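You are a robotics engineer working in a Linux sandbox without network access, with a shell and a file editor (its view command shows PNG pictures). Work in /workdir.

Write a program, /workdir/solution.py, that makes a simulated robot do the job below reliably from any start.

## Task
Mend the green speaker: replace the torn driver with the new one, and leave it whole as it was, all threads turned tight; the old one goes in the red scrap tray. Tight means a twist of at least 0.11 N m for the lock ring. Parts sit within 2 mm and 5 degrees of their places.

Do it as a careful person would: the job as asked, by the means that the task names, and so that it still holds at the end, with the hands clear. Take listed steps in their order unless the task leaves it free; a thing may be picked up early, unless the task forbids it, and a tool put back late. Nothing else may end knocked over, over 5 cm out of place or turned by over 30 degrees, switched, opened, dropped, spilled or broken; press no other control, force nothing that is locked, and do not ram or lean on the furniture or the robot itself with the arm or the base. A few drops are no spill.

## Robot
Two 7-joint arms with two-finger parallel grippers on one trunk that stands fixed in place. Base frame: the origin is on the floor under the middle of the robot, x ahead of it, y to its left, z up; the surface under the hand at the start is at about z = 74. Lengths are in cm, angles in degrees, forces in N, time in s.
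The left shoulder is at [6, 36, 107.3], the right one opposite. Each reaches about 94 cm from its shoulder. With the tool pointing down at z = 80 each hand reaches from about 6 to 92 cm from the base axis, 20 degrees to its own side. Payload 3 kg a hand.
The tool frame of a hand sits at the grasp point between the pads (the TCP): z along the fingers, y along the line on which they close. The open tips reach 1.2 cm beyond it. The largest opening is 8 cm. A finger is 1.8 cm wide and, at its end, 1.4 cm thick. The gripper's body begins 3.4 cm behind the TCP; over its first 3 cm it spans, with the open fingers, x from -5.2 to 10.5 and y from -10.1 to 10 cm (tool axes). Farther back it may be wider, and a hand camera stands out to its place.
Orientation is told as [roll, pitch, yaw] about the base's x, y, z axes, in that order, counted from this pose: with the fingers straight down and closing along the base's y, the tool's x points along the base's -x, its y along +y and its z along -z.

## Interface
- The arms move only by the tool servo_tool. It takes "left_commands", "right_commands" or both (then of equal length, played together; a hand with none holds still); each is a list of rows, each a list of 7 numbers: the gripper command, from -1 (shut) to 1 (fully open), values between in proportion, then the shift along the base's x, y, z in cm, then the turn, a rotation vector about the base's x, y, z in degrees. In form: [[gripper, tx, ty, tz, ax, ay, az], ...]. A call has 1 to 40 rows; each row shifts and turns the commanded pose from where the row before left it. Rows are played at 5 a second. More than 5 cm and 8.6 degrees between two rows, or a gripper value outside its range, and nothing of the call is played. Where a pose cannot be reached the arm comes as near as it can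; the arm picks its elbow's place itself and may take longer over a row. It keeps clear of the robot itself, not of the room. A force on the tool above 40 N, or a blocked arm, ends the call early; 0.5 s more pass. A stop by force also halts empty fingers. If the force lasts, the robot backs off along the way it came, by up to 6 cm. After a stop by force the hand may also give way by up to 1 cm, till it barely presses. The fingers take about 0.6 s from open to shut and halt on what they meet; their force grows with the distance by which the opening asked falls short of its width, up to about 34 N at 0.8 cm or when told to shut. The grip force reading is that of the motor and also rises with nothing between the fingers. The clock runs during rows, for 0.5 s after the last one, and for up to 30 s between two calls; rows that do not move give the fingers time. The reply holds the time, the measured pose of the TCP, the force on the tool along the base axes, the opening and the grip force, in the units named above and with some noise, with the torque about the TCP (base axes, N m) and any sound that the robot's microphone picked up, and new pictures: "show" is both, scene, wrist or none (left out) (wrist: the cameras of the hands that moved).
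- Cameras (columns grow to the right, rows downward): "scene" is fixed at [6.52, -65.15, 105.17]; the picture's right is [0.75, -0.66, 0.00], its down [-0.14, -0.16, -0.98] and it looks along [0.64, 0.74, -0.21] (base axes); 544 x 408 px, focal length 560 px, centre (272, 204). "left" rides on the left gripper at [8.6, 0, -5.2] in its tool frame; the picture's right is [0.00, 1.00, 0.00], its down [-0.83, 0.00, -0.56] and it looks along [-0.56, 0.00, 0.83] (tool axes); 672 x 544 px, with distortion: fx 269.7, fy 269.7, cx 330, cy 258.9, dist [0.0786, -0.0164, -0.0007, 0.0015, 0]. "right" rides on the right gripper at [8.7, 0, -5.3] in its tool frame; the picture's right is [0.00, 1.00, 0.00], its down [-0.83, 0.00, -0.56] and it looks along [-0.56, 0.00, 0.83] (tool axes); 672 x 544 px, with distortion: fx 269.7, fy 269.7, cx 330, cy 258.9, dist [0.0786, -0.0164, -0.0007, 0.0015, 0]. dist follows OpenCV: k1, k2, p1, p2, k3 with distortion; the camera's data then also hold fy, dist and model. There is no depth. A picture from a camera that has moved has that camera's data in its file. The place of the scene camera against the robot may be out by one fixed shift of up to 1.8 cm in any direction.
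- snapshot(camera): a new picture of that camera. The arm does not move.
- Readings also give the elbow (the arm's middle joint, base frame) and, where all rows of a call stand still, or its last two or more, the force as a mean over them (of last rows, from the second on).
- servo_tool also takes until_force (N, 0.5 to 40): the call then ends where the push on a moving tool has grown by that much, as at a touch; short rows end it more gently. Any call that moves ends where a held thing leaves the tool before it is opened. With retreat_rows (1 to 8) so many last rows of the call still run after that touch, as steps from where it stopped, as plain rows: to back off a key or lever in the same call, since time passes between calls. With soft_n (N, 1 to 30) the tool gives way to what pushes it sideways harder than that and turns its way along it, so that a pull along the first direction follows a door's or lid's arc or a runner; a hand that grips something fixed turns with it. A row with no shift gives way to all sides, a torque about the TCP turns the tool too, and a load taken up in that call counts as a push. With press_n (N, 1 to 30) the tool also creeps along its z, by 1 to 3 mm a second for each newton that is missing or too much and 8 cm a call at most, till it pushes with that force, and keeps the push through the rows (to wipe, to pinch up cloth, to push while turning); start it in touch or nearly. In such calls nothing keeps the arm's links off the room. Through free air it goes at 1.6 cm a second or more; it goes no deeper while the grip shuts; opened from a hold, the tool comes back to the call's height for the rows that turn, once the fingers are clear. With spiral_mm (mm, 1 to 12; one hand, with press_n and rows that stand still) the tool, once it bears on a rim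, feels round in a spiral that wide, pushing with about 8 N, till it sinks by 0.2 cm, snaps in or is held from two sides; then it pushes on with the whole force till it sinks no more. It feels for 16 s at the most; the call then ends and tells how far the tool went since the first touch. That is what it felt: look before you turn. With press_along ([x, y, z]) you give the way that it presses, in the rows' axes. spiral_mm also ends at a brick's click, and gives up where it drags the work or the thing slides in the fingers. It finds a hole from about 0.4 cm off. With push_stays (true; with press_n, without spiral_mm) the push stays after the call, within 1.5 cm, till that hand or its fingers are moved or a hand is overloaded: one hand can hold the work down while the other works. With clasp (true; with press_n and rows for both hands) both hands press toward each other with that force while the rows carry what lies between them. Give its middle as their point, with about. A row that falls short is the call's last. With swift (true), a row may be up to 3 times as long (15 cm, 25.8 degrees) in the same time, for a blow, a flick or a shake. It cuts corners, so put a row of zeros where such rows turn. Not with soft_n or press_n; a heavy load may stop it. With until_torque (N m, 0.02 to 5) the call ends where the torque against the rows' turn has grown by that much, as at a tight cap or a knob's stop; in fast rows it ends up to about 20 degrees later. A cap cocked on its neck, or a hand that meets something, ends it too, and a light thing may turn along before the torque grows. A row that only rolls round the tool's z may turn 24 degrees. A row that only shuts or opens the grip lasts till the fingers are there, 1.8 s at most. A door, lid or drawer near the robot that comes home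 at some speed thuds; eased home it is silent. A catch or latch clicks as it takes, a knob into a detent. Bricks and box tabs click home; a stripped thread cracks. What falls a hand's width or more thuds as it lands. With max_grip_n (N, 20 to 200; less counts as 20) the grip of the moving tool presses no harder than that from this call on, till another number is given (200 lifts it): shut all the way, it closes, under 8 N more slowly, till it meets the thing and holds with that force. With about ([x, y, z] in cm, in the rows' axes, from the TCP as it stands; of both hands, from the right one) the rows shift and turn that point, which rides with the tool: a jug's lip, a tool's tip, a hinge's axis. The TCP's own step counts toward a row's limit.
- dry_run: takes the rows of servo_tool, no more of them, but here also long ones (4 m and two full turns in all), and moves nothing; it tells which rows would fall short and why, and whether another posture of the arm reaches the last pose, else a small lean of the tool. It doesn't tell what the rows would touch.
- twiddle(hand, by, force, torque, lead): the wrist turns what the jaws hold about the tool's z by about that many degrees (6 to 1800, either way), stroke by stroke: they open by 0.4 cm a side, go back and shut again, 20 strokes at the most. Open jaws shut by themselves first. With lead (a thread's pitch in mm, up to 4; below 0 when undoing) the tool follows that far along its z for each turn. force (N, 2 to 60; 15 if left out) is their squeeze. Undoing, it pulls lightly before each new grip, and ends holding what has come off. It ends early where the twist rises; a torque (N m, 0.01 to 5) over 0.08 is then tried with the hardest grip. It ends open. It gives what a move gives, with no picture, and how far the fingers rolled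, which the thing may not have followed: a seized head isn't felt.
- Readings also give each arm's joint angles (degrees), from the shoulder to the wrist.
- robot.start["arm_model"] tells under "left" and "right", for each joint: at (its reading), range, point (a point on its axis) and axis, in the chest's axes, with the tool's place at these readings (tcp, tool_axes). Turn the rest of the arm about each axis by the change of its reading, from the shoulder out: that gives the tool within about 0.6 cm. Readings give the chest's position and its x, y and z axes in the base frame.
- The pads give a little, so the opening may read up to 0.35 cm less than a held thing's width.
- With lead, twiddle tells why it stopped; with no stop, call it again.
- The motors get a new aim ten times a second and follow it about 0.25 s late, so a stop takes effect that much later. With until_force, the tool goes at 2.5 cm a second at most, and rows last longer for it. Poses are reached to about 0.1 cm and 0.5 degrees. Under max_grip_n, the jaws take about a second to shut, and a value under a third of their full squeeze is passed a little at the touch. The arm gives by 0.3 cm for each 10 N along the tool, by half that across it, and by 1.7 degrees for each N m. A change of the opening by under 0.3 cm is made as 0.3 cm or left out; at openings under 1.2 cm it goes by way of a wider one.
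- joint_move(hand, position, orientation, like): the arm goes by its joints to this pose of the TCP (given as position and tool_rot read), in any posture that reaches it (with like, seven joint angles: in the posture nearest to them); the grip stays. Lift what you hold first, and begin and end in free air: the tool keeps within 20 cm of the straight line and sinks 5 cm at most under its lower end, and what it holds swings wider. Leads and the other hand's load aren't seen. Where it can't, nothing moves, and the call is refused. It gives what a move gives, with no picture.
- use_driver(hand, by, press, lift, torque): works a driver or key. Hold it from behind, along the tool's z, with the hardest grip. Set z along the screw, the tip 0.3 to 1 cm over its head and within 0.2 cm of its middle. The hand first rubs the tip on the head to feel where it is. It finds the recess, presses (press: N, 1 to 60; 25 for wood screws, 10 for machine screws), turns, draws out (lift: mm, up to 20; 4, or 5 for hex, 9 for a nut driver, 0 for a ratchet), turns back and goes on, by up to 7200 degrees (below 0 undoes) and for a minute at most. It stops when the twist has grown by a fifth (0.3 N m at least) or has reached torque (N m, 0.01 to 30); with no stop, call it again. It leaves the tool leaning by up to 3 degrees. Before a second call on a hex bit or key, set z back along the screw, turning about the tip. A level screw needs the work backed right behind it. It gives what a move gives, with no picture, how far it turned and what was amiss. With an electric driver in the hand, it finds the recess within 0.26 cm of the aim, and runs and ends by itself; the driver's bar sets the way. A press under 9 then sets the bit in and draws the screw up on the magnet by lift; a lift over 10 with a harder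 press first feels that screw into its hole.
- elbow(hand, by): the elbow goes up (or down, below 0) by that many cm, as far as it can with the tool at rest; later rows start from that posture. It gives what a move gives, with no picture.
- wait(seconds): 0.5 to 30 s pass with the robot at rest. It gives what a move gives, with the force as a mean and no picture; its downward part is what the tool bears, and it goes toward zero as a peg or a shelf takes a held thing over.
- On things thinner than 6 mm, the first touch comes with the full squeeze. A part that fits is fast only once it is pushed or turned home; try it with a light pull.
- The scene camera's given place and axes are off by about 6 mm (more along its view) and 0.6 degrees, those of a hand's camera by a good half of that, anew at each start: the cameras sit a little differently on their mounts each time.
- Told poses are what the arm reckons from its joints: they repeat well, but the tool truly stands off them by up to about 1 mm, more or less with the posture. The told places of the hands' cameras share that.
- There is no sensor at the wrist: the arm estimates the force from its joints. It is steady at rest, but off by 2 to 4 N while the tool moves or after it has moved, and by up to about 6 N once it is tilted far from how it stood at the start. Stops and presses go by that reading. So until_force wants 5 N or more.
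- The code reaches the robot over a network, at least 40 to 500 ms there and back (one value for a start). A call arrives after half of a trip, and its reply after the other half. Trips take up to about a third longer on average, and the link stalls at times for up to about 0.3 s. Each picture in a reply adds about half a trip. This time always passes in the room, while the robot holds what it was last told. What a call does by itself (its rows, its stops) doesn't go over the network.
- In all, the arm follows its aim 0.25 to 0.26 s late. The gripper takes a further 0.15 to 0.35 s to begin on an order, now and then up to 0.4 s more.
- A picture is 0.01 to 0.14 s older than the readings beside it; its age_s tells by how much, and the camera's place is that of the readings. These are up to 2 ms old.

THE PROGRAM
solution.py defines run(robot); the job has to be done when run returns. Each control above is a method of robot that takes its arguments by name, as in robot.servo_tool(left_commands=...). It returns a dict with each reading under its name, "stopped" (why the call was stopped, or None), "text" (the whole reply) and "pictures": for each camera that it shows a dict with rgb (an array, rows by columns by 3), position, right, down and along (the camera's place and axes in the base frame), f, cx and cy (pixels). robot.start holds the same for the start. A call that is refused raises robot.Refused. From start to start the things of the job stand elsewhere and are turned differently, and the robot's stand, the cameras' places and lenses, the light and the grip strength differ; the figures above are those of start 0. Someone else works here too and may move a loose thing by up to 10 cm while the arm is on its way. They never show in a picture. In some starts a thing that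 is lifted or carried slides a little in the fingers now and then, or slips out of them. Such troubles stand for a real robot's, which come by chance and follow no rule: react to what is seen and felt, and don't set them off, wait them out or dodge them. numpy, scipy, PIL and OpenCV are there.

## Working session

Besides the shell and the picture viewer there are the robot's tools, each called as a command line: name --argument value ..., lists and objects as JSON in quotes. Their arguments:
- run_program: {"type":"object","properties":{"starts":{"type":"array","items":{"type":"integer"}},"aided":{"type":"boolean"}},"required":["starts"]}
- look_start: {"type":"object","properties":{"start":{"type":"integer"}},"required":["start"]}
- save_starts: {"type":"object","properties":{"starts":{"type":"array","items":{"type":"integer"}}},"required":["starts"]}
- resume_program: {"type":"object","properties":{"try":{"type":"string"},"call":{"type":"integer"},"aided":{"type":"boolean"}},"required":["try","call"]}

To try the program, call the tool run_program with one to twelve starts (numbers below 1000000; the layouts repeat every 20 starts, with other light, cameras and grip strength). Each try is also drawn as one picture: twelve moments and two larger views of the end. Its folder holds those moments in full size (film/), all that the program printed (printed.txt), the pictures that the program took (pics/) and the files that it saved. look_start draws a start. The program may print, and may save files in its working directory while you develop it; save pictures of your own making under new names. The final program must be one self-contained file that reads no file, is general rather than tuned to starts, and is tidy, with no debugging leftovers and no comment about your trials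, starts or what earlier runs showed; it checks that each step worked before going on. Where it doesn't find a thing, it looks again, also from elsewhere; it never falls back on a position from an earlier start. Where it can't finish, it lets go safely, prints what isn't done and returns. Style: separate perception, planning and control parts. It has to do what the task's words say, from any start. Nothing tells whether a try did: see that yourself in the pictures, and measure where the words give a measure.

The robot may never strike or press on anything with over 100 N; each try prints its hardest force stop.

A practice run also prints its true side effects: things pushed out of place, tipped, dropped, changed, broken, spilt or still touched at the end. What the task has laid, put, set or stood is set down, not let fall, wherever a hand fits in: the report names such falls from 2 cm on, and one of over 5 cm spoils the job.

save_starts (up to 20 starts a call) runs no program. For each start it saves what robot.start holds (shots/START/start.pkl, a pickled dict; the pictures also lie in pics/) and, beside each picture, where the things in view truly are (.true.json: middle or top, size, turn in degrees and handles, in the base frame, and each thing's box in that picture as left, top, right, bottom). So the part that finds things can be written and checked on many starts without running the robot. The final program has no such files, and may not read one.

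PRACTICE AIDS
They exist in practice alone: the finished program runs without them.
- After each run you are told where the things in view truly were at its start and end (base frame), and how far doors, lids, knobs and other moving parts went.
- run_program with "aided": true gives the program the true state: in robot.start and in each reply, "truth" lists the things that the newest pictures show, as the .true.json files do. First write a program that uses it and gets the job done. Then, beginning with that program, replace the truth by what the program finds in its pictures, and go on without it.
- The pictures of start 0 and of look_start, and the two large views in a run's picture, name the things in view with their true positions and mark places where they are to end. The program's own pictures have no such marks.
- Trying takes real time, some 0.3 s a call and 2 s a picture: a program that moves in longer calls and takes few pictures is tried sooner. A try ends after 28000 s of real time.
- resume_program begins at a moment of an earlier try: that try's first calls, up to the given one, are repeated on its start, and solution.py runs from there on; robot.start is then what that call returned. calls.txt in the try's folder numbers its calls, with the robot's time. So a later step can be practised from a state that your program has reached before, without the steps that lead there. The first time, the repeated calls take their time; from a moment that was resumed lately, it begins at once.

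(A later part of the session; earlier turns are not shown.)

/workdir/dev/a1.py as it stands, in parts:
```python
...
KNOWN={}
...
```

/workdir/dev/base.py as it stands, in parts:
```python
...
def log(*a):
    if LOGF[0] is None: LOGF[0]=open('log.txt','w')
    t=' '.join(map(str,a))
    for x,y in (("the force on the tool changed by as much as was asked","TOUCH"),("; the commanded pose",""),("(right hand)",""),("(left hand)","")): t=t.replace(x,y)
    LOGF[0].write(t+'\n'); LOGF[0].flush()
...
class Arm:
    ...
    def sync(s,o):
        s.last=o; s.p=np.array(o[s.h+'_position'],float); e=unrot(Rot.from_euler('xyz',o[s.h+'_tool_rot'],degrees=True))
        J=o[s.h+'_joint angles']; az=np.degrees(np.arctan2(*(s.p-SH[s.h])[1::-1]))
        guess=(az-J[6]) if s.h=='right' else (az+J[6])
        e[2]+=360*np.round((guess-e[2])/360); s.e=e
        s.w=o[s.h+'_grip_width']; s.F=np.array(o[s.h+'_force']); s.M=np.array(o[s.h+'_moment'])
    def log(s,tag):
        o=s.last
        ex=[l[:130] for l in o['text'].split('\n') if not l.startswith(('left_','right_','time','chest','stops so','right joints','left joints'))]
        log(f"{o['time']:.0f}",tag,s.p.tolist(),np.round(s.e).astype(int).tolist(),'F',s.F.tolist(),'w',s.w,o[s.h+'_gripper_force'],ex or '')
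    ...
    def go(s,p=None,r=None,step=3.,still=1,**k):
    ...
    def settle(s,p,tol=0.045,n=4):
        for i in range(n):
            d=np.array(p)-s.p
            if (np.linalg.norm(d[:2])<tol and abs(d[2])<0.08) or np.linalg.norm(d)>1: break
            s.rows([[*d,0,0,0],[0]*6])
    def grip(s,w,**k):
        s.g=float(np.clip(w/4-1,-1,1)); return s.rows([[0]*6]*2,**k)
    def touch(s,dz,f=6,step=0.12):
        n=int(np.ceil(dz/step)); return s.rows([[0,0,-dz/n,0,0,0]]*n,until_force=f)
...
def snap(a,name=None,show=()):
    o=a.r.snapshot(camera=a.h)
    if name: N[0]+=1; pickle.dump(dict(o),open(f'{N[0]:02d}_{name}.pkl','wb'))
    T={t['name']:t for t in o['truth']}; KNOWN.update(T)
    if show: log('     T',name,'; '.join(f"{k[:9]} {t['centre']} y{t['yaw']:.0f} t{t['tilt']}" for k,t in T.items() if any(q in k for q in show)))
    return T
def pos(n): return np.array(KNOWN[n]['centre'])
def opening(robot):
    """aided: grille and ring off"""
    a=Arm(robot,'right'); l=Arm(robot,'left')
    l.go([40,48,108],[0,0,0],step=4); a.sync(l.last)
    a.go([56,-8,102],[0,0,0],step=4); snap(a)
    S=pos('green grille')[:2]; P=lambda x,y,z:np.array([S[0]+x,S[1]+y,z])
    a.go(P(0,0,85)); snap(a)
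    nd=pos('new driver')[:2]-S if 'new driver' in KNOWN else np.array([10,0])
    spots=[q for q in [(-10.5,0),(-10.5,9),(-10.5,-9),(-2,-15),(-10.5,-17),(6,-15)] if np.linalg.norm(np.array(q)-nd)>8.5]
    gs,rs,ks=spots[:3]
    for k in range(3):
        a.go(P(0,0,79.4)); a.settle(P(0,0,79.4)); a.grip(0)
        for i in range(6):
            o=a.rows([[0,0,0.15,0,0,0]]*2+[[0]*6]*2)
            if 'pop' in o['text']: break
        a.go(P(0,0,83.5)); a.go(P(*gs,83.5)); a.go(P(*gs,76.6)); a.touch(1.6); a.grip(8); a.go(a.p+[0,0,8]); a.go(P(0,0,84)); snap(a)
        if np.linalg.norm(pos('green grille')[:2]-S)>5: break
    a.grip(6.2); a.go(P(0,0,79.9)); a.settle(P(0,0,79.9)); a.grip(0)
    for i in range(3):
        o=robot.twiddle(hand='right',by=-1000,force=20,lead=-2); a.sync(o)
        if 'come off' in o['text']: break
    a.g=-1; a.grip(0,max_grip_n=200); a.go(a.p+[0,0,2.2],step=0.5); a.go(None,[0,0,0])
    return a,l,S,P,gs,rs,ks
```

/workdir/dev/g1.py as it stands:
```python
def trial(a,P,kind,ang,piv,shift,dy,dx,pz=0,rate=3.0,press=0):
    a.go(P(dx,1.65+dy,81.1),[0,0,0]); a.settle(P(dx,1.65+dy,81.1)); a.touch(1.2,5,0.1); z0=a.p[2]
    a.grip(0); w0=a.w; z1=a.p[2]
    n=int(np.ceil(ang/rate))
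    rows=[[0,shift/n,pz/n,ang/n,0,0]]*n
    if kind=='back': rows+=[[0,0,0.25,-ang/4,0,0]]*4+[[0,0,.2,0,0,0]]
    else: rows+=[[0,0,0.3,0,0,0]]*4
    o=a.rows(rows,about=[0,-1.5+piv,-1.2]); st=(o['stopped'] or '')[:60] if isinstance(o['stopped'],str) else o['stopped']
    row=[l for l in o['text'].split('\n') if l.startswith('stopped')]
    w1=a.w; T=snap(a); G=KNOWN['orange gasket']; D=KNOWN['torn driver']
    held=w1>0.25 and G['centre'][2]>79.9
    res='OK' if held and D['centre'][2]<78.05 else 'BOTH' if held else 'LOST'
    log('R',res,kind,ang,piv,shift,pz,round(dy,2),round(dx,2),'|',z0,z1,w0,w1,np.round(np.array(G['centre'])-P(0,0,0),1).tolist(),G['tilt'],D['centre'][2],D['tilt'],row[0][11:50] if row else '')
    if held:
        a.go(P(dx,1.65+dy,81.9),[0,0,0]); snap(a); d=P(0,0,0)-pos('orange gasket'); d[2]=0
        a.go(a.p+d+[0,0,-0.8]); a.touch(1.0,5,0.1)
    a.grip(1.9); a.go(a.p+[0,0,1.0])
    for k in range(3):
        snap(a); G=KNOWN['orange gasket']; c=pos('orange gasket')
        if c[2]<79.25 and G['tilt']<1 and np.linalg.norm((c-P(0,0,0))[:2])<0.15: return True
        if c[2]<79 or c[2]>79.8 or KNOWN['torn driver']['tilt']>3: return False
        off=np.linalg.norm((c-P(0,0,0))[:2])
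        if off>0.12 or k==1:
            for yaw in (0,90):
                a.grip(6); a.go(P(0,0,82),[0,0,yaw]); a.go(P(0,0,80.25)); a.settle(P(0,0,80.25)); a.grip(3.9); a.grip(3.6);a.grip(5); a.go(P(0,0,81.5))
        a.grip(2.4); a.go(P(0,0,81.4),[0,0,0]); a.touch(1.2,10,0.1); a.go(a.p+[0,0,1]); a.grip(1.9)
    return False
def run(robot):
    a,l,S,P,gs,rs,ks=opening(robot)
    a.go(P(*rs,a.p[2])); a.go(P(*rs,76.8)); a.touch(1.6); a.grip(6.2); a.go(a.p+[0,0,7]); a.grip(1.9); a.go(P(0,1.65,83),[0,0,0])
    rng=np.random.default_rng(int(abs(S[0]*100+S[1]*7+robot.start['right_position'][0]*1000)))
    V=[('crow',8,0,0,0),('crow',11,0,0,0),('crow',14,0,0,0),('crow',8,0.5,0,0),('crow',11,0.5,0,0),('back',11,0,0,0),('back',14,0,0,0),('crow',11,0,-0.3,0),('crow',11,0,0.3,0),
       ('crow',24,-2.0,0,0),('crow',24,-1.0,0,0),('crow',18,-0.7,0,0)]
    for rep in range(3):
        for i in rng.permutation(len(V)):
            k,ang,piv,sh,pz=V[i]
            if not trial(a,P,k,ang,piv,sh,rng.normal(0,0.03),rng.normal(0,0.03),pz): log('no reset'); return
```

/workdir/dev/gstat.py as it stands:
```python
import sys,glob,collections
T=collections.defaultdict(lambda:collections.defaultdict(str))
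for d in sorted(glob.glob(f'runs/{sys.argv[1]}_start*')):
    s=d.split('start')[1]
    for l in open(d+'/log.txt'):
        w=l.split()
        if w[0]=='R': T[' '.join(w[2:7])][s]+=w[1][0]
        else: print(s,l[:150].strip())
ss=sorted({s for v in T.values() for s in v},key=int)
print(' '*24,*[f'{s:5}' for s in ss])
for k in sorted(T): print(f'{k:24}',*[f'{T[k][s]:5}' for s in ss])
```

View /workdir/view/a.png

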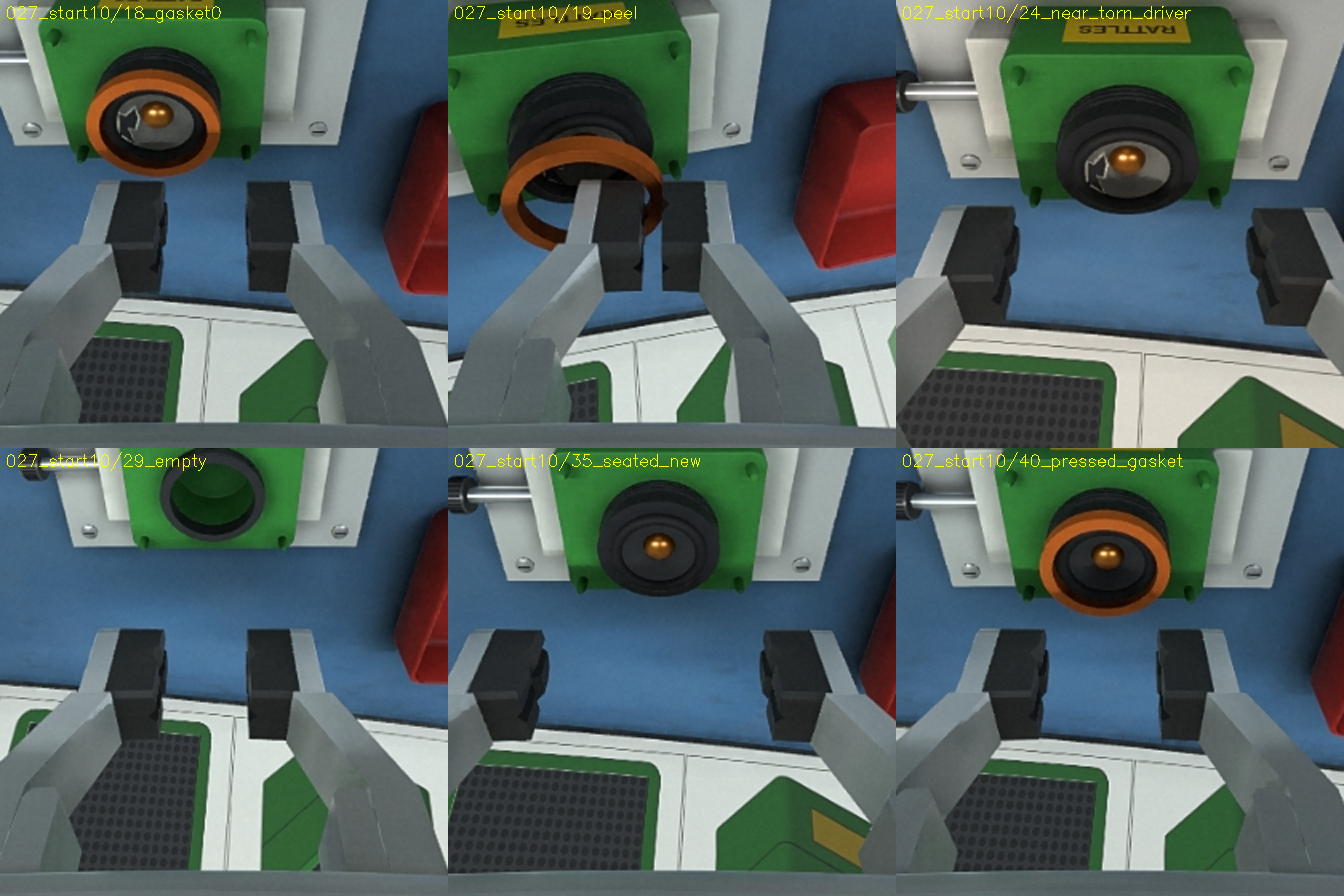

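```bash
cd /workdir && python3 - <<'EOF'
s=open('dev/base.py').read()
i=s.index("    a.grip(6.2); a.go(P(0,0,79.9))")
s=s[:i]+'''    a.grip(6.2); a.go(P(0,0,79.9)); a.settle(P(0,0,79.9)); a.grip(0)
    for i in range(3):
        o=robot.twiddle(hand='right',by=-1000,force=20,lead=-2); a.sync(o)
        if 'come off' in o['text']: break
    a.g=-1; a.grip(0,max_grip_n=200)
    for k in range(4):
        a.go(a.p+[0,0,2.2],step=0.5); a.go(None,[0,0,0])
        if a.w>4: a.go(P(*rs,a.p[2])); a.go(P(*rs,76.8)); a.touch(1.6)
        a.grip(6.5); a.go([a.p[0],a.p[1],85]); a.go(P(-3,0,86)); snap(a); c=pos('lock ring')
        if np.linalg.norm(c[:2]-S)>5: break
        log('ring slipped',c-P(0,0,0),KNOWN['lock ring']['tilt']); a.go([c[0],c[1],83]); a.go([c[0],c[1],max(79.9,c[2]+1.0)]); a.grip(0)
    return a,l,S,P,gs,rs,ks
'''
open('dev/base.py','w').write(s)
g=open('dev/g1.py').read()
g=g.replace("""    if kind=='back': rows+=[[0,0,0.25,-ang/4,0,0]]*4+[[0,0,.2,0,0,0]]
    else: rows+=[[0,0,0.3,0,0,0]]*4
""","""    t=np.radians(ang)
    if kind[0]=='a': rows+=[[0,-0.4*np.sin(t),0.4*np.cos(t),0,0,0]]*3
    elif kind[0]=='d': rows+=[[0]*6]*3+[[0,0,0.4,0,0,0]]*3
    else: rows+=[[0,0,0.4,0,0,0]]*3
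""").replace("n=int(np.ceil(ang/rate))","n=max(1,int(np.ceil(ang/int(kind[1:]))))")
g=g[:g.index('def run')]+'''def run(robot):
    a,l,S,P,gs,rs,ks=opening(robot)
    a.grip(1.9); a.go(P(0,1.65,83),[0,0,0])
    rng=np.random.default_rng(int(abs(S[0]*100+S[1]*7+robot.start['right_position'][0]*1000)))
    V=[('u8',24,-2,0,0),('a8',24,-2,0,0),('u8',32,-2,0,0),('a8',32,-2,0,0),('a8',24,-2,0.25,0),('a8',16,-2,0.3,0),('a8',16,-2,0.6,0),('u8',32,-2,-0.25,0),('a8',14,0.6,0,0),('a8',14,1.0,0,0),('a8',12,0,0,0.3),
       ('a8',32,-1.5,0,0),('a3',24,-2,0.25,0),('u8',0,0,0,0),('a8',8,-2,0.6,0.2),('a8',14,0.6,0.25,0)]
    for rep in range(2):
        for i in rng.permutation(len(V)):
            k,ang,piv,sh,pz=V[i]
            if not trial(a,P,k,ang,piv,sh,rng.normal(0,0.03),rng.normal(0,0.03),pz): log('no reset'); return
'''
g=g.replace("    if held:\n","    if ang==0 and res=='BOTH':\n        a.r.wait(seconds=15); snap(a); log('after wait',pos('torn driver')[2],pos('orange gasket')[2])\n    if held:\n")
open('dev/g2.py','w').write(g)
EOF
cat dev/base.py dev/g2.py > solution.py
```

```text
(no output)
```

run_program --starts '[5,7,8,9,11,12]' --aided true

```text
start 5: the program ran to its end; ended at 1066 s after 665 calls; force stops 0; side effects: none; picture: runs/029_start5/film.png
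truly, at the start (base frame, cm): new driver middle [61.1, -24.0, 75.3], turned 161.0 degrees; green grille middle [59.5, -8.0, 79.0], turned -90.0 degrees; scrap top [67.5, 9.0, 74.4], turned -90.0 degrees; red plug middle [58.0, 15.6, 74.5], turned -180.0 degrees; red plug middle [54.0, 16.0, 74.5], turned -180.0 degrees; red audio lead middle [58.0, 31.0, 74.2]; red audio lead middle [54.0, 31.4, 74.2]; red plug middle [50.0, 15.2, 74.5], turned -180.0 degrees; red audio lead middle [50.0, 30.6, 74.2]; red scrap tray middle [67.5, 9.0, 75.5], turned -90.0 degrees; red plug middle [58.0, 46.4, 74.5], turned 0.0 degrees; red plug middle [54.0, 46.8, 74.5], turned 0.0 degrees; red plug middle [50.0, 46.0, 74.5], turned 0.0 degrees; slim white plug middle [56.0, 51.8, 74.4], turned -180.0 degrees; slim white plug middle [52.0, 51.4, 74.4], turned -180.0 degrees; slim white plug middle [48.0, 52.0, 74.4], turned -180.0 degrees
truly, at the end (base frame, cm): new driver middle [61.1, -24.0, 75.3], turned 161.0 degrees; orange gasket middle [59.5, -8.0, 79.2], turned -100.0 degrees; lock ring middle [49.2, 1.0, 74.8], turned 84.0 degrees; green grille middle [49.0, -8.1, 75.1], turned -90.0 degrees; torn driver middle [59.5, -7.9, 77.9], turned -101.0 degrees; scrap top [67.5, 9.0, 74.4], turned -90.0 degrees; red scrap tray middle [67.5, 9.0, 75.5], turned -90.0 degrees; red plug middle [58.0, 15.6, 74.5], turned -180.0 degrees; red plug middle [54.0, 16.0, 74.5], turned -180.0 degrees; red plug middle [50.0, 15.2, 74.5], turned -180.0 degrees; leaflet middle [93.9, -0.3, 87.3], turned -98.0 degrees; slim white plug middle [48.0, 52.0, 74.4], turned -180.0 degrees; red plug middle [50.0, 46.0, 74.5], turned 0.0 degrees; slim white plug middle [52.0, 51.4, 74.4], turned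 -180.0 degrees; red plug middle [54.0, 46.8, 74.5], turned 0.0 degrees; slim white plug middle [56.0, 51.8, 74.4], turned -180.0 degrees

start 7: the program ran to its end; ended at 199 s after 95 calls; force stops 0; side effects: none; picture: runs/029_start7/film.png
truly, at the start (base frame, cm): new driver middle [75.8, -0.1, 75.3], turned -116.0 degrees; green grille middle [64.5, -3.0, 79.0], turned -90.0 degrees; scrap top [72.5, 14.0, 74.4], turned -90.0 degrees; red plug middle [55.0, 20.2, 74.5], turned -180.0 degrees; red plug middle [59.0, 21.0, 74.5], turned -180.0 degrees; red plug middle [63.0, 20.6, 74.5], turned -180.0 degrees; red audio lead middle [55.0, 35.6, 74.2]; red audio lead middle [59.0, 36.4, 74.2]; red audio lead middle [63.0, 36.0, 74.2]; red scrap tray middle [72.5, 14.0, 75.5], turned -90.0 degrees; red plug middle [55.0, 51.0, 74.5], turned 0.0 degrees; red plug middle [59.0, 51.8, 74.5], turned 0.0 degrees; red plug middle [63.0, 51.4, 74.5], turned 0.0 degrees; slim white plug middle [57.0, 56.4, 74.4], turned -180.0 degrees
truly, at the end (base frame, cm): new driver middle [75.8, -0.1, 75.3], turned -116.0 degrees; orange gasket middle [64.4, -1.2, 78.9], turned -74.0 degrees; lock ring middle [54.0, 6.1, 74.8], turned 90.0 degrees; green grille middle [54.1, -2.9, 75.1], turned -90.0 degrees; torn driver middle [64.5, -2.9, 77.9], turned -98.0 degrees; scrap top [72.5, 14.0, 74.4], turned -90.0 degrees; red scrap tray middle [72.5, 14.0, 75.5], turned -90.0 degrees; red plug middle [63.0, 20.6, 74.5], turned -180.0 degrees; red plug middle [59.0, 21.0, 74.5], turned -180.0 degrees; red plug middle [55.0, 20.2, 74.5], turned -180.0 degrees; leaflet middle [97.7, -2.0, 87.3], turned -83.0 degrees; red plug middle [55.0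, 51.0, 74.5], turned 0.0 degrees; slim white plug middle [53.0, 57.0, 74.4], turned -180.0 degrees; slim white plug middle [57.0, 56.4, 74.4], turned -180.0 degrees; red plug middle [59.0, 51.8, 74.5], turned 0.0 degrees; red audio lead middle [55.0, 35.6, 74.2]

start 8: the program ran to its end; ended at 170 s after 70 calls; force stops 0; side effects: none; picture: runs/029_start8/film.png
truly, at the start (base frame, cm): new driver middle [78.7, -11.8, 75.3], turned -67.0 degrees; green grille middle [69.5, -3.0, 79.0], turned -90.0 degrees; scrap top [77.5, 14.0, 74.4], turned -90.0 degrees; red plug middle [68.0, 20.6, 74.5], turned -180.0 degrees; red plug middle [64.0, 21.0, 74.5], turned -180.0 degrees; red plug middle [60.0, 20.2, 74.5], turned -180.0 degrees; red scrap tray middle [77.5, 14.0, 75.5], turned -90.0 degrees; red audio lead middle [68.0, 36.0, 74.2]; red audio lead middle [64.0, 36.4, 74.2]; red audio lead middle [60.0, 35.6, 74.2]
truly, at the end (base frame, cm): new driver middle [78.7, -11.8, 75.3], turned -67.0 degrees; orange gasket middle [69.5, -0.8, 78.8], turned -101.0 degrees; lock ring middle [59.0, 6.0, 74.8], turned 90.0 degrees; green grille middle [59.0, -3.0, 75.1], turned -90.0 degrees; torn driver middle [69.5, -3.0, 77.9], turned -89.0 degrees; scrap top [77.5, 14.0, 74.4], turned -90.0 degrees; red scrap tray middle [77.5, 14.0, 75.5], turned -90.0 degrees; red plug middle [68.0, 20.6, 74.5], turned -180.0 degrees; red plug middle [64.0, 21.0, 74.5], turned -180.0 degrees; red plug middle [60.0, 20.2, 74.5], turned -180.0 degrees; leaflet middle [103.4, 1.9, 87.3], turned -94.0 degrees; slim white plug middle [58.0, 57.0, 74.4], turned -180.0 degrees; red plug middle [60.0, 51.0, 74.5], turned 0.0 degrees; red audio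 lead middle [68.0, 36.0, 74.2]; red audio lead middle [60.0, 35.6, 74.2]; red audio lead middle [64.0, 36.4, 74.2]

start 9: the program ran to its end; ended at 344 s after 180 calls; force stops 0; side effects: none; picture: runs/029_start9/film.png
truly, at the start (base frame, cm): new driver middle [61.1, -18.7, 75.3], turned 45.0 degrees; green grille middle [64.5, -8.0, 79.0], turned -90.0 degrees; scrap top [72.5, 9.0, 74.4], turned -90.0 degrees; red plug middle [63.0, 15.6, 74.5], turned -180.0 degrees; red audio lead middle [63.0, 31.0, 74.2]; red plug middle [59.0, 16.0, 74.5], turned -180.0 degrees; red audio lead middle [59.0, 31.4, 74.2]; red audio lead middle [55.0, 30.6, 74.2]; red plug middle [55.0, 15.2, 74.5], turned -180.0 degrees; red scrap tray middle [72.5, 9.0, 75.5], turned -90.0 degrees; red plug middle [63.0, 46.4, 74.5], turned 0.0 degrees; red plug middle [59.0, 46.8, 74.5], turned 0.0 degrees; red plug middle [55.0, 46.0, 74.5], turned 0.0 degrees; slim white plug middle [61.0, 51.8, 74.4], turned -180.0 degrees; slim white plug middle [57.0, 51.4, 74.4], turned -180.0 degrees; slim white plug middle [53.0, 52.0, 74.4], turned -180.0 degrees
truly, at the end (base frame, cm): new driver middle [61.1, -18.7, 75.3], turned 45.0 degrees; orange gasket middle [64.4, -5.9, 78.8], turned -85.0 degrees; lock ring middle [54.0, 1.1, 74.8], turned 98.0 degrees; green grille middle [54.0, -7.8, 75.1], turned -90.0 degrees; torn driver middle [64.5, -8.0, 77.9], turned -88.0 degrees; scrap top [72.5, 9.0, 74.4], turned -90.0 degrees; red scrap tray middle [72.5, 9.0, 75.5], turned -90.0 degrees; red plug middle [63.0, 15.6, 74.5], turned -180.0 degrees; red plug middle [59.0, 16.0, 74.5], turned -180.0 degrees; red plug middle [55.0, 15.2, 74.5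], turned -180.0 degrees; leaflet middle [93.6, -0.7, 87.3], turned -77.0 degrees; slim white plug middle [53.0, 52.0, 74.4], turned -180.0 degrees; red plug middle [55.0, 46.0, 74.5], turned 0.0 degrees; slim white plug middle [57.0, 51.4, 74.4], turned -180.0 degrees; red plug middle [59.0, 46.8, 74.5], turned 0.0 degrees; red audio lead middle [63.0, 31.0, 74.2]

start 11: the program ran to its end; ended at 645 s after 432 calls; force stops 1, the hardest at 40 N; side effects: none; picture: runs/029_start11/film.png
truly, at the start (base frame, cm): new driver middle [63.7, -24.8, 75.3], turned 80.0 degrees; green grille middle [64.5, -13.0, 79.0], turned -90.0 degrees; scrap top [72.5, 4.0, 74.4], turned -90.0 degrees; red plug middle [59.0, 11.0, 74.5], turned 180.0 degrees; red plug middle [63.0, 10.6, 74.5], turned 180.0 degrees; red plug middle [55.0, 10.2, 74.5], turned 180.0 degrees; red audio lead middle [59.0, 26.4, 74.2]; red audio lead middle [63.0, 26.0, 74.2]; red audio lead middle [55.0, 25.6, 74.2]; red scrap tray middle [72.5, 4.0, 75.5], turned -90.0 degrees; red plug middle [55.0, 41.0, 74.5], turned 0.0 degrees; red plug middle [63.0, 41.4, 74.5], turned 0.0 degrees; red plug middle [59.0, 41.8, 74.5], turned 0.0 degrees
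truly, at the end (base frame, cm): new driver middle [63.7, -24.8, 75.3], turned 80.0 degrees; orange gasket middle [64.7, -17.9, 76.4], turned -111.0 degrees; lock ring middle [54.0, -4.0, 74.8], turned 90.0 degrees; green grille middle [54.1, -12.9, 75.1], turned -90.0 degrees; torn driver middle [64.5, -13.0, 77.9], turned -114.0 degrees; scrap top [72.5, 4.0, 74.4], turned -90.0 degrees; red scrap tray middle [72.5, 4.0, 75.5], turned -90.0 degrees; red plug middle [63.0, 10.6, 74.5], turned 180.0 degrees; red plug middle [59.0, 11.0, 74.5], turned 180.0 degrees; red plug middle [55.0, 10.2, 74.5], turned 180.0 degrees; leaflet middle [99.6, -10.8, 87.3], turned -108.0 degrees; slim white plug middle [53.0, 47.0, 74.4], turned 180.0 degrees; red plug middle [55.0, 41.0, 74.5], turned 0.0 degrees; slim white plug middle [57.0, 46.4, 74.4], turned 180.0 degrees; red plug middle [59.0, 41.8, 74.5], turned 0.0 degrees; slim white plug middle [61.0, 46.8, 74.4], turned 180.0 degrees

start 12: the program ran to its end; ended at 178 s after 87 calls; force stops 0; side effects: none; picture: runs/029_start12/film.png
truly, at the start (base frame, cm): new driver middle [82.4, -11.8, 75.3], turned 5.0 degrees; green grille middle [74.5, -13.0, 79.0], turned -90.0 degrees; scrap top [82.5, 4.0, 74.4], turned -90.0 degrees; red plug middle [65.0, 10.2, 74.5], turned 180.0 degrees; red audio lead middle [65.0, 25.6, 74.2]; red plug middle [69.0, 11.0, 74.5], turned 180.0 degrees; red audio lead middle [69.0, 26.4, 74.2]; red plug middle [73.0, 10.6, 74.5], turned 180.0 degrees; red audio lead middle [73.0, 26.0, 74.2]; red plug middle [65.0, 41.0, 74.5], turned 0.0 degrees; red plug middle [69.0, 41.8, 74.5], turned 0.0 degrees; red scrap tray middle [82.5, 4.0, 75.5],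 turned -90.0 degrees; slim white plug middle [63.0, 47.0, 74.4], turned 180.0 degrees; red plug middle [73.0, 41.4, 74.5], turned 0.0 degrees; slim white plug middle [67.0, 46.4, 74.4], turned 180.0 degrees
truly, at the end (base frame, cm): new driver middle [82.4, -11.8, 75.3], turned 5.0 degrees; orange gasket middle [74.6, -11.4, 78.9], turned -77.0 degrees; lock ring middle [64.0, -4.0, 74.8], turned 90.0 degrees; green grille middle [64.1, -13.0, 75.1], turned -90.0 degrees; torn driver middle [74.5, -13.0, 77.9], turned -89.0 degrees; scrap top [82.5, 4.0, 74.4], turned -90.0 degrees; red scrap tray middle [82.5, 4.0, 75.5], turned -90.0 degrees; red plug middle [73.0, 10.6, 74.5], turned 180.0 degrees; red plug middle [69.0, 11.0, 74.5], turned 180.0 degrees; red plug middle [65.0, 10.2, 74.5], turned 180.0 degrees; leaflet middle [105.5, -1.8, 87.3], turned -101.0 degrees; red audio lead middle [73.0, 26.0, 74.2]; red audio lead middle [65.0, 25.6, 74.2]; red audio lead middle [69.0, 26.4, 74.2]; slim white plug middle [63.0, 47.0, 74.4], turned 180.0 degrees; red plug middle [65.0, 41.0, 74.5], turned 0.0 degrees
```

```bash
cd /workdir && python3 dev/gstat.py 029
```

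```text
11 239   ! [64.53, -11.5, 80.74] [7, 0, 0] F [-0.4, -0.2, 1.0] w 0.0 29.2 ['stopped in row 3 : the force on the tool passed its limit at 40 N (the readin
11 after wait 79.1 80.4
11 no reset
12 no reset
5 after wait 79.1 80.4
5 after wait 79.1 80.5
7 no reset
8 no reset
9 no reset
                         5     7     8     9     11    12   
a3 24 -2 0.25 0          OO                      OO         
a8 12 0 0 0.3            BB                      LB         
a8 14 0.6 0 0            OL                      LL         
a8 14 0.6 0.25 0         LL                      L          
a8 14 1.0 0 0            LL                      LL         
a8 16 -2 0.3 0           OO    L                 L          
a8 16 -2 0.6 0           OL          L           L     L    
a8 24 -2 0 0             LB                      L          
a8 24 -2 0.25 0          OO                L     OL         
a8 32 -1.5 0 0           OL                L     L          
a8 32 -2 0 0             LO                O     OO         
a8 8 -2 0.6 0.2          OO                L     LL         
u8 0 0 0 0               BB                L     B          
u8 24 -2 0 0             BB                      LO         
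u8 32 -2 -0.25 0         BB                O     O     O    
u8 32 -2 0 0             LO                      LL         
```

```bash
cd /workdir && cat > dev/g3.py <<'EOF'
def st(o):
    row=[l for l in o['text'].split('\n') if l.startswith('stopped')]
    return row[0][11:40] if row else ''
def trial(a,C,mode,ang,pivy,shift,bite,force,rate,tag):
    """C: gasket centre when seated"""
    Q=lambda x,y,z:C+np.array([x,y,z])
    if mode=='wall':
        a.grip(1.9); a.go(Q(0,1.65,1.9),[0,0,0]); a.settle(Q(0,1.65,1.9)); a.touch(1.2,5,0.1); z0=a.p[2]; y0=1.65
    else:
        a.grip(3.0); a.go(Q(0,0,2.0),[0,0,0]); a.settle(Q(0,0,2.0)); a.touch(1.2,5,0.1); z0=a.p[2]; a.go(a.p+[0,0,0.2]); a.grip(4.6); q=np.array([C[0],C[1],z0-bite]); a.go(q); a.go(q); y0=0
    a.grip(0,max_grip_n=force); w0=a.w; z1=a.p[2]
    n=max(1,int(np.ceil(ang/rate))); t=np.radians(ang)
    rows=[[0,shift/n,0,ang/n,0,0]]*n
    if ang==0:
        rows=[[0,0,0.1,0,0,0]]*8
    rows+=[[0,-0.3*np.sin(t),0.3*np.cos(t),0,0,0]]*4
    o=a.rows(rows,about=[0,pivy-y0,-1.2]); w1=a.w; T=snap(a); G=KNOWN['orange gasket']; D=KNOWN['torn driver']
    held=abs(w1-w0)<0.15 and G['centre'][2]>C[2]+0.7
    res='OK' if held and D['centre'][2]<C[2]-1.1 else 'BOTH' if held else 'LOST'
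    if res=='LOST' and (np.linalg.norm(np.array(G['centre'])-C)>0.3 or G['tilt']>5): res='FLUNG'
    log('R',res,tag+mode,f'{ang}/{rate}',f'{pivy}/{shift}',bite,force,'|',round(z0-C[2],2),round(z1-C[2],2),w0,w1,np.round(np.array(G['centre'])-C,1).tolist(),G['tilt'],round(D['centre'][2]-C[2],1),D['tilt'],st(o))
    if held:
        a.go(Q(0,y0,2.7),[0,0,0]); snap(a); d=C-pos('orange gasket'); d[2]=0
        a.go(a.p+d+[0,0,-0.8]); a.touch(1.2,5,0.1)
    a.grip(1.9 if mode=='wall' else 4.8); a.go(a.p+[0,0,1.2])
    for k in range(3):
        snap(a); G=KNOWN['orange gasket']; c=pos('orange gasket'); top=pos('torn driver')+[0,0,1.3]
        off=np.linalg.norm((c-top)[:2])
        if c[2]<top[2]+0.11 and abs(G['tilt']-KNOWN['torn driver']['tilt'])<1.5 and off<0.15: return True
        if c[2]<C[2]-0.3 or c[2]>C[2]+0.7 or KNOWN['torn driver']['tilt']>5: return False
        if off>0.12 or k==1:
            for yaw in ((0,90) if tag=='1' else (0,)):
                a.grip(6); a.go(Q(0,0,2.8),[0,0,yaw]); a.go(Q(0,0,1.05)); a.settle(Q(0,0,1.05)); a.grip(3.9); a.grip(3.6);a.grip(5); a.go(Q(0,0,2.3))
        a.grip(2.4); a.go(Q(0,0,2.2),[0,0,0]); a.touch(1.2,8,0.1); a.go(a.p+[0,0,1])
    return False
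def run(robot):
    a,l,S,P,gs,rs,ks=opening(robot)
    a.grip(1.9); a.go(P(0,1.65,83),[0,0,0])
    rng=np.random.default_rng(int(abs(S[0]*100+S[1]*7+robot.start['right_position'][0]*1000)))
    V=[('od',24,-1.85,0,0.3,200,3),('od',24,-1.85,0.25,0.3,200,3),('od',24,-1.85,0.25,0.3,20,3),('od',32,-1.85,0,0.3,200,3),('wall',24,-1.85,0.2,0,200,2)]
    ok=True
    for i in list(rng.permutation(len(V)))+list(rng.permutation(len(V))):
        if not trial(a,P(0,0,79.2),*V[i],'1'): log('no reset'); return
    for k in range(3):
        a.grip(5.4); a.go(P(0,0,82),[0,0,0]); a.go(P(0,0,79.78)); a.settle(P(0,0,79.78)); a.grip(0,max_grip_n=200); a.go(a.p+[0,0,3.5],step=1)
        if a.w>3.4: break
    H=np.array([S[0]-8,S[1],94.]); a.go(H); snap(a); l.sync(a.last); D=pos('torn driver')
    if D[2]<90: log('dropped'); return
    l.go([H[0],H[1]+30,100],[0,0,-90]); l.grip(5); zc=D[2]-0.5
    l.go([D[0],D[1]+15,zc],[-90,0,-90]); l.go([D[0],D[1]+3,zc]); l.go([D[0],D[1]-0.1,zc],step=1); l.settle([D[0],D[1]-0.1,zc]); l.grip(0); l.log('left'); a.sync(l.last); a.log('right'); snap(l,'hand',['torn','gask']); snap(a,'hand')
    a.grip(5); a.go(a.p+[0,0,2]); snap(a,'hand2',['torn','gask'])
    V=[('wall',0,0,0,0,200,3),('wall',14,-1.85,0,0,200,2),('wall',14,-1.85,0,0,20,2),('od',14,-1.85,0,0.3,200,2),('od',0,0,0,0.3,200,2),('od',14,-1.85,0,0.3,20,2),('wall',10,-4,0,0,200,1.5)]
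    for rep in range(3):
      for i in rng.permutation(len(V)):
        snap(a); C=pos('orange gasket')
        if not trial(a,C,*V[i],'2'): log('no reset'); return
EOF
cat dev/base.py dev/g3.py > solution.py
```

```text
(no output)
```

run_program --starts '[5,7,9,11]' --aided true

```text
start 5: the program ran to its end; ended at 174 s after 74 calls; force stops 1, the hardest at 40 N; side effects: none; picture: runs/030_start5/film.png
truly, at the start (base frame, cm): new driver middle [61.1, -24.0, 75.3], turned 161.0 degrees; green grille middle [59.5, -8.0, 79.0], turned -90.0 degrees; scrap top [67.5, 9.0, 74.4], turned -90.0 degrees; red plug middle [58.0, 15.6, 74.5], turned -180.0 degrees; red plug middle [54.0, 16.0, 74.5], turned -180.0 degrees; red audio lead middle [58.0, 31.0, 74.2]; red audio lead middle [54.0, 31.4, 74.2]; red plug middle [50.0, 15.2, 74.5], turned -180.0 degrees; red audio lead middle [50.0, 30.6, 74.2]; red scrap tray middle [67.5, 9.0, 75.5], turned -90.0 degrees; red plug middle [58.0, 46.4, 74.5], turned 0.0 degrees; red plug middle [54.0, 46.8, 74.5], turned 0.0 degrees; red plug middle [50.0, 46.0, 74.5], turned 0.0 degrees; slim white plug middle [56.0, 51.8, 74.4], turned -180.0 degrees; slim white plug middle [52.0, 51.4, 74.4], turned -180.0 degrees; slim white plug middle [48.0, 52.0, 74.4], turned -180.0 degrees
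truly, at the end (base frame, cm): new driver middle [61.1, -24.0, 75.3], turned 161.0 degrees; orange gasket middle [59.3, -5.3, 78.5], turned -9.0 degrees; lock ring middle [49.1, 1.0, 74.8], turned 90.0 degrees; green grille middle [49.0, -8.1, 75.1], turned -90.0 degrees; torn driver middle [59.5, -8.0, 77.9], turned -96.0 degrees; scrap top [67.5, 9.0, 74.4], turned -90.0 degrees; red scrap tray middle [67.5, 9.0, 75.5], turned -90.0 degrees; red plug middle [58.0, 15.6, 74.5], turned -180.0 degrees; red plug middle [54.0, 16.0, 74.5], turned -180.0 degrees; red plug middle [50.0, 15.2, 74.5], turned -180.0 degrees; leaflet middle [93.9, -0.3, 87.3], turned -98.0 degrees; slim white plug middle [48.0, 52.0, 74.4], turned -180.0 degrees; red plug middle [50.0, 46.0, 74.5], turned 0.0 degrees; slim white plug middle [52.0, 51.4, 74.4], turned -180.0 degrees; red plug middle [54.0, 46.8, 74.5], turned 0.0 degrees; slim white plug middle [56.0, 51.8, 74.4], turned -180.0 degrees

start 7: the program ran to its end; ended at 198 s after 95 calls; force stops 0; side effects: none; picture: runs/030_start7/film.png
truly, at the start (base frame, cm): new driver middle [75.8, -0.1, 75.3], turned -116.0 degrees; green grille middle [64.5, -3.0, 79.0], turned -90.0 degrees; scrap top [72.5, 14.0, 74.4], turned -90.0 degrees; red plug middle [55.0, 20.2, 74.5], turned -180.0 degrees; red plug middle [59.0, 21.0, 74.5], turned -180.0 degrees; red plug middle [63.0, 20.6, 74.5], turned -180.0 degrees; red audio lead middle [55.0, 35.6, 74.2]; red audio lead middle [59.0, 36.4, 74.2]; red audio lead middle [63.0, 36.0, 74.2]; red scrap tray middle [72.5, 14.0, 75.5], turned -90.0 degrees; red plug middle [55.0, 51.0, 74.5], turned 0.0 degrees; red plug middle [59.0, 51.8, 74.5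], turned 0.0 degrees; red plug middle [63.0, 51.4, 74.5], turned 0.0 degrees; slim white plug middle [57.0, 56.4, 74.4], turned -180.0 degrees
truly, at the end (base frame, cm): new driver middle [75.8, -0.1, 75.3], turned -116.0 degrees; orange gasket middle [64.4, -0.8, 78.8], turned -105.0 degrees; lock ring middle [54.0, 6.1, 74.8], turned 90.0 degrees; green grille middle [54.1, -2.9, 75.1], turned -90.0 degrees; torn driver middle [64.5, -3.0, 77.9], turned -98.0 degrees; scrap top [72.5, 14.0, 74.4], turned -90.0 degrees; red scrap tray middle [72.5, 14.0, 75.5], turned -90.0 degrees; red plug middle [63.0, 20.6, 74.5], turned -180.0 degrees; red plug middle [59.0, 21.0, 74.5], turned -180.0 degrees; red plug middle [55.0, 20.2, 74.5], turned -180.0 degrees; leaflet middle [97.7, -2.0, 87.3], turned -83.0 degrees; red plug middle [55.0, 51.0, 74.5], turned 0.0 degrees; slim white plug middle [53.0, 57.0, 74.4], turned -180.0 degrees; slim white plug middle [57.0, 56.4, 74.4], turned -180.0 degrees; red plug middle [59.0, 51.8, 74.5], turned 0.0 degrees; red audio lead middle [55.0, 35.6, 74.2]

start 9: the program ran to its end; ended at 252 s after 120 calls; force stops 0; side effects: none; picture: runs/030_start9/film.png
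truly, at the start (base frame, cm): new driver middle [61.1, -18.7, 75.3], turned 45.0 degrees; green grille middle [64.5, -8.0, 79.0], turned -90.0 degrees; scrap top [72.5, 9.0, 74.4], turned -90.0 degrees; red plug middle [63.0, 15.6, 74.5], turned -180.0 degrees; red audio lead middle [63.0, 31.0, 74.2]; red plug middle [59.0, 16.0, 74.5], turned -180.0 degrees; red audio lead middle [59.0, 31.4, 74.2]; red audio lead middle [55.0, 30.6, 74.2]; red plug middle [55.0, 15.2, 74.5], turned -180.0 degrees; red scrap tray middle [72.5, 9.0, 75.5], turned -90.0 degrees; red plug middle [63.0, 46.4, 74.5], turned 0.0 degrees; red plug middle [59.0, 46.8, 74.5], turned 0.0 degrees; red plug middle [55.0, 46.0, 74.5], turned 0.0 degrees; slim white plug middle [61.0, 51.8, 74.4], turned -180.0 degrees; slim white plug middle [57.0, 51.4, 74.4], turned -180.0 degrees; slim white plug middle [53.0, 52.0, 74.4], turned -180.0 degrees
truly, at the end (base frame, cm): new driver middle [61.1, -18.7, 75.3], turned 45.0 degrees; orange gasket middle [64.5, -6.1, 78.9], turned -84.0 degrees; lock ring middle [54.0, 1.1, 74.8], turned 84.0 degrees; green grille middle [54.2, -7.9, 75.1], turned -90.0 degrees; torn driver middle [64.5, -7.9, 77.9], turned -91.0 degrees; scrap top [72.5, 9.0, 74.4], turned -90.0 degrees; red scrap tray middle [72.5, 9.0, 75.5], turned -90.0 degrees; red plug middle [63.0, 15.6, 74.5], turned -180.0 degrees; red plug middle [59.0, 16.0, 74.5], turned -180.0 degrees; red plug middle [55.0, 15.2, 74.5], turned -180.0 degrees; leaflet middle [93.6, -0.7, 87.3], turned -77.0 degrees; slim white plug middle [53.0, 52.0, 74.4], turned -180.0 degrees; red plug middle [55.0, 46.0, 74.5], turned 0.0 degrees; slim white plug middle [57.0, 51.4, 74.4], turned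 -180.0 degrees; red plug middle [59.0, 46.8, 74.5], turned 0.0 degrees; red audio lead middle [63.0, 31.0, 74.2]

start 11: the program ran to its end; ended at 189 s after 88 calls; force stops 0; side effects: none; picture: runs/030_start11/film.png
truly, at the start (base frame, cm): new driver middle [63.7, -24.8, 75.3], turned 80.0 degrees; green grille middle [64.5, -13.0, 79.0], turned -90.0 degrees; scrap top [72.5, 4.0, 74.4], turned -90.0 degrees; red plug middle [59.0, 11.0, 74.5], turned 180.0 degrees; red plug middle [63.0, 10.6, 74.5], turned 180.0 degrees; red plug middle [55.0, 10.2, 74.5], turned 180.0 degrees; red audio lead middle [59.0, 26.4, 74.2]; red audio lead middle [63.0, 26.0, 74.2]; red audio lead middle [55.0, 25.6, 74.2]; red scrap tray middle [72.5, 4.0, 75.5], turned -90.0 degrees; red plug middle [55.0, 41.0, 74.5], turned 0.0 degrees; red plug middle [63.0, 41.4, 74.5], turned 0.0 degrees; red plug middle [59.0, 41.8, 74.5], turned 0.0 degrees
truly, at the end (base frame, cm): new driver middle [63.7, -24.8, 75.3], turned 80.0 degrees; orange gasket middle [64.5, -2.9, 74.2], turned 129.0 degrees; lock ring middle [54.0, -3.9, 74.8], turned 90.0 degrees; green grille middle [54.1, -12.9, 75.1], turned -90.0 degrees; torn driver middle [64.6, -13.0, 77.9], turned -85.0 degrees; scrap top [72.5, 4.0, 74.4], turned -90.0 degrees; red scrap tray middle [72.5, 4.0, 75.5], turned -90.0 degrees; red plug middle [63.0, 10.6, 74.5], turned 180.0 degrees; red plug middle [59.0, 11.0, 74.5], turned 180.0 degrees; red plug middle [55.0, 10.2, 74.5], turned 180.0 degrees; leaflet middle [99.6, -10.8, 87.3], turned -108.0 degrees; slim white plug middle [53.0, 47.0, 74.4], turned 180.0 degrees; red plug middle [55.0, 41.0, 74.5], turned 0.0 degrees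; slim white plug middle [57.0, 46.4, 74.4], turned 180.0 degrees; red plug middle [59.0, 41.8, 74.5], turned 0.0 degrees; red audio lead middle [63.0, 26.0, 74.2]
```

```bash
cd /workdir && python3 dev/gstat.py 030
```

```text
11 no reset
5 134   ! [59.49, -8.3, 80.83] [18, 0, 0] F [0.0, 0.2, -0.9] w 1.66 0.1 ['stopped in row 8 : the force on the tool passed its limit at 40 N (the reading
5 no reset
7 no reset
9 no reset
                         5     7     9     11   
1od 24/3 -1.85/0.25 0.3 20                   F    
1od 24/3 -1.85/0.25 0.3 200 F     F           F    
1od 32/3 -1.85/0 0.3 200             F          
```

```bash
cd /workdir && grep -h '^R' runs/030_start*/log.txt | cut -c1-160; python3 - <<'EOF'
g=open('dev/g3.py').read()
g=g.replace("""    for i in list(rng.permutation(len(V)))+list(rng.permutation(len(V))):
        if not trial(a,P(0,0,79.2),*V[i],'1'): log('no reset'); return
""","")
g=g.replace("""    for rep in range(3):
      for i in rng.permutation(len(V)):
""","""    V=[('wall',14,-1.85,0,0,200,2),('wall',10,-4,0,0,200,1.5),('wall',14,-1.85,0,0,20,2),('wall',0,0,0,0,200,3)]*3+[('od',14,-1.85,0,0.3,200,2),('od',0,0,0,0.3,200,2),('od',14,-1.85,0,0.3,20,2)]*2
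    if 1:
      for i in range(len(V)):
""")
open('dev/g3.py','w').write(g)
EOF
cat dev/base.py dev/g3.py > solution.py
```

```text
R FLUNG 1od 24/3 -1.85/0.25 0.3 200 | 1.52 1.23 3.66 1.63 [0.0, -0.4, 2.2] 33 -1.3 0 
R FLUNG 1od 24/3 -1.85/0.25 0.3 20 | 1.53 1.19 3.68 2.2 [-0.2, 1.3, -0.1] 37 -1.3 0 row 7 : the held 
R FLUNG 1od 24/3 -1.85/0.25 0.3 200 | 1.39 1.07 3.66 1.66 [-1.1, 1.7, 0.1] 6 -1.3 0 row 8 : the force
R FLUNG 1od 24/3 -1.85/0.25 0.3 200 | 1.5 1.18 3.66 0.0 [0.2, 1.8, -0.3] 31 -1.3 0 row 9 : the held 
R FLUNG 1od 32/3 -1.85/0 0.3 200 | 1.4 1.12 3.66 2.65 [0.0, 0.5, 0.1] 6 -1.3 0 row 8 : the held 
```

run_program --starts '[5,9,11]' --aided true

```text
start 5: the program ran to its end; ended at 457 s after 265 calls; force stops 0; side effects: mend torn is still touched; picture: runs/031_start5/film.png
truly, at the start (base frame, cm): new driver middle [61.1, -24.0, 75.3], turned 161.0 degrees; green grille middle [59.5, -8.0, 79.0], turned -90.0 degrees; scrap top [67.5, 9.0, 74.4], turned -90.0 degrees; red plug middle [58.0, 15.6, 74.5], turned -180.0 degrees; red plug middle [54.0, 16.0, 74.5], turned -180.0 degrees; red audio lead middle [58.0, 31.0, 74.2]; red audio lead middle [54.0, 31.4, 74.2]; red plug middle [50.0, 15.2, 74.5], turned -180.0 degrees; red audio lead middle [50.0, 30.6, 74.2]; red scrap tray middle [67.5, 9.0, 75.5], turned -90.0 degrees; red plug middle [58.0, 46.4, 74.5], turned 0.0 degrees; red plug middle [54.0, 46.8, 74.5], turned 0.0 degrees; red plug middle [50.0, 46.0, 74.5], turned 0.0 degrees; slim white plug middle [56.0, 51.8, 74.4], turned -180.0 degrees; slim white plug middle [52.0, 51.4, 74.4], turned -180.0 degrees; slim white plug middle [48.0, 52.0, 74.4], turned -180.0 degrees
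truly, at the end (base frame, cm): new driver middle [61.1, -24.0, 75.3], turned 161.0 degrees; orange gasket middle [51.1, -7.0, 92.0], turned -72.0 degrees; lock ring middle [49.1, 0.9, 74.8], turned -91.0 degrees; green grille middle [49.0, -8.1, 75.1], turned -90.0 degrees; torn driver middle [51.5, -6.9, 90.5], turned -90.0 degrees; scrap top [67.5, 9.0, 74.4], turned -90.0 degrees; red plug middle [50.0, 15.2, 74.5], turned -180.0 degrees; red scrap tray middle [67.5, 9.0, 75.5], turned -90.0 degrees; red plug middle [54.0, 16.0, 74.5], turned -180.0 degrees; red audio lead middle [50.0, 30.6, 74.2]; red audio lead middle [54.0, 31.4, 74.2]; red audio lead middle [58.0, 31.0, 74.2]; leaflet middle [93.9, -0.3, 87.3], turned -98.0 degrees

start 9: the program ran to its end; ended at 296 s after 160 calls; force stops 1, the hardest at 43 N; side effects: mend torn is still touched; picture: runs/031_start9/film.png
truly, at the start (base frame, cm): new driver middle [61.1, -18.7, 75.3], turned 45.0 degrees; green grille middle [64.5, -8.0, 79.0], turned -90.0 degrees; scrap top [72.5, 9.0, 74.4], turned -90.0 degrees; red plug middle [63.0, 15.6, 74.5], turned -180.0 degrees; red audio lead middle [63.0, 31.0, 74.2]; red plug middle [59.0, 16.0, 74.5], turned -180.0 degrees; red audio lead middle [59.0, 31.4, 74.2]; red audio lead middle [55.0, 30.6, 74.2]; red plug middle [55.0, 15.2, 74.5], turned -180.0 degrees; red scrap tray middle [72.5, 9.0, 75.5], turned -90.0 degrees; red plug middle [63.0, 46.4, 74.5], turned 0.0 degrees; red plug middle [59.0, 46.8, 74.5], turned 0.0 degrees; red plug middle [55.0, 46.0, 74.5], turned 0.0 degrees; slim white plug middle [61.0, 51.8, 74.4], turned -180.0 degrees; slim white plug middle [57.0, 51.4, 74.4], turned -180.0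 degrees; slim white plug middle [53.0, 52.0, 74.4], turned -180.0 degrees
truly, at the end (base frame, cm): new driver middle [61.1, -18.7, 75.3], turned 45.0 degrees; orange gasket middle [56.3, -7.1, 90.9], turned -90.0 degrees; lock ring middle [54.0, 0.7, 74.8], turned 98.0 degrees; green grille middle [54.0, -7.9, 75.1], turned -90.0 degrees; torn driver middle [56.3, -7.3, 89.6], turned -90.0 degrees; scrap top [72.5, 9.0, 74.4], turned -90.0 degrees; red plug middle [55.0, 15.2, 74.5], turned -180.0 degrees; red scrap tray middle [72.5, 9.0, 75.5], turned -90.0 degrees; red plug middle [59.0, 16.0, 74.5], turned -180.0 degrees; red plug middle [63.0, 15.6, 74.5], turned -180.0 degrees; leaflet middle [93.6, -0.7, 87.3], turned -77.0 degrees; red audio lead middle [55.0, 30.6, 74.2]

start 11: the program ran to its end; ended at 314 s after 191 calls; force stops 0; side effects: mend torn is still touched; picture: runs/031_start11/film.png
truly, at the start (base frame, cm): new driver middle [63.7, -24.8, 75.3], turned 80.0 degrees; green grille middle [64.5, -13.0, 79.0], turned -90.0 degrees; scrap top [72.5, 4.0, 74.4], turned -90.0 degrees; red plug middle [59.0, 11.0, 74.5], turned 180.0 degrees; red plug middle [63.0, 10.6, 74.5], turned 180.0 degrees; red plug middle [55.0, 10.2, 74.5], turned 180.0 degrees; red audio lead middle [59.0, 26.4, 74.2]; red audio lead middle [63.0, 26.0, 74.2]; red audio lead middle [55.0, 25.6, 74.2]; red scrap tray middle [72.5, 4.0, 75.5], turned -90.0 degrees; red plug middle [55.0, 41.0, 74.5], turned 0.0 degrees; red plug middle [63.0, 41.4, 74.5], turned 0.0 degrees; red plug middle [59.0, 41.8, 74.5], turned 0.0 degrees
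truly, at the end (base frame, cm): new driver middle [63.7, -24.8, 75.3], turned 80.0 degrees; orange gasket middle [56.7, -11.3, 91.7], turned -88.0 degrees; lock ring middle [54.0, -3.9, 74.8], turned 90.0 degrees; green grille middle [54.1, -13.0, 75.1], turned -90.0 degrees; torn driver middle [56.7, -11.5, 90.4], turned -89.0 degrees; red plug middle [55.0, 10.2, 74.5], turned 180.0 degrees; red scrap tray middle [72.5, 4.0, 75.5], turned -90.0 degrees; red plug middle [59.0, 11.0, 74.5], turned 180.0 degrees; red plug middle [63.0, 10.6, 74.5], turned 180.0 degrees; red audio lead middle [55.0, 25.6, 74.2]; red audio lead middle [59.0, 26.4, 74.2]; red audio lead middle [63.0, 26.0, 74.2]; leaflet middle [99.6, -10.8, 87.3], turned -108.0 degrees
```

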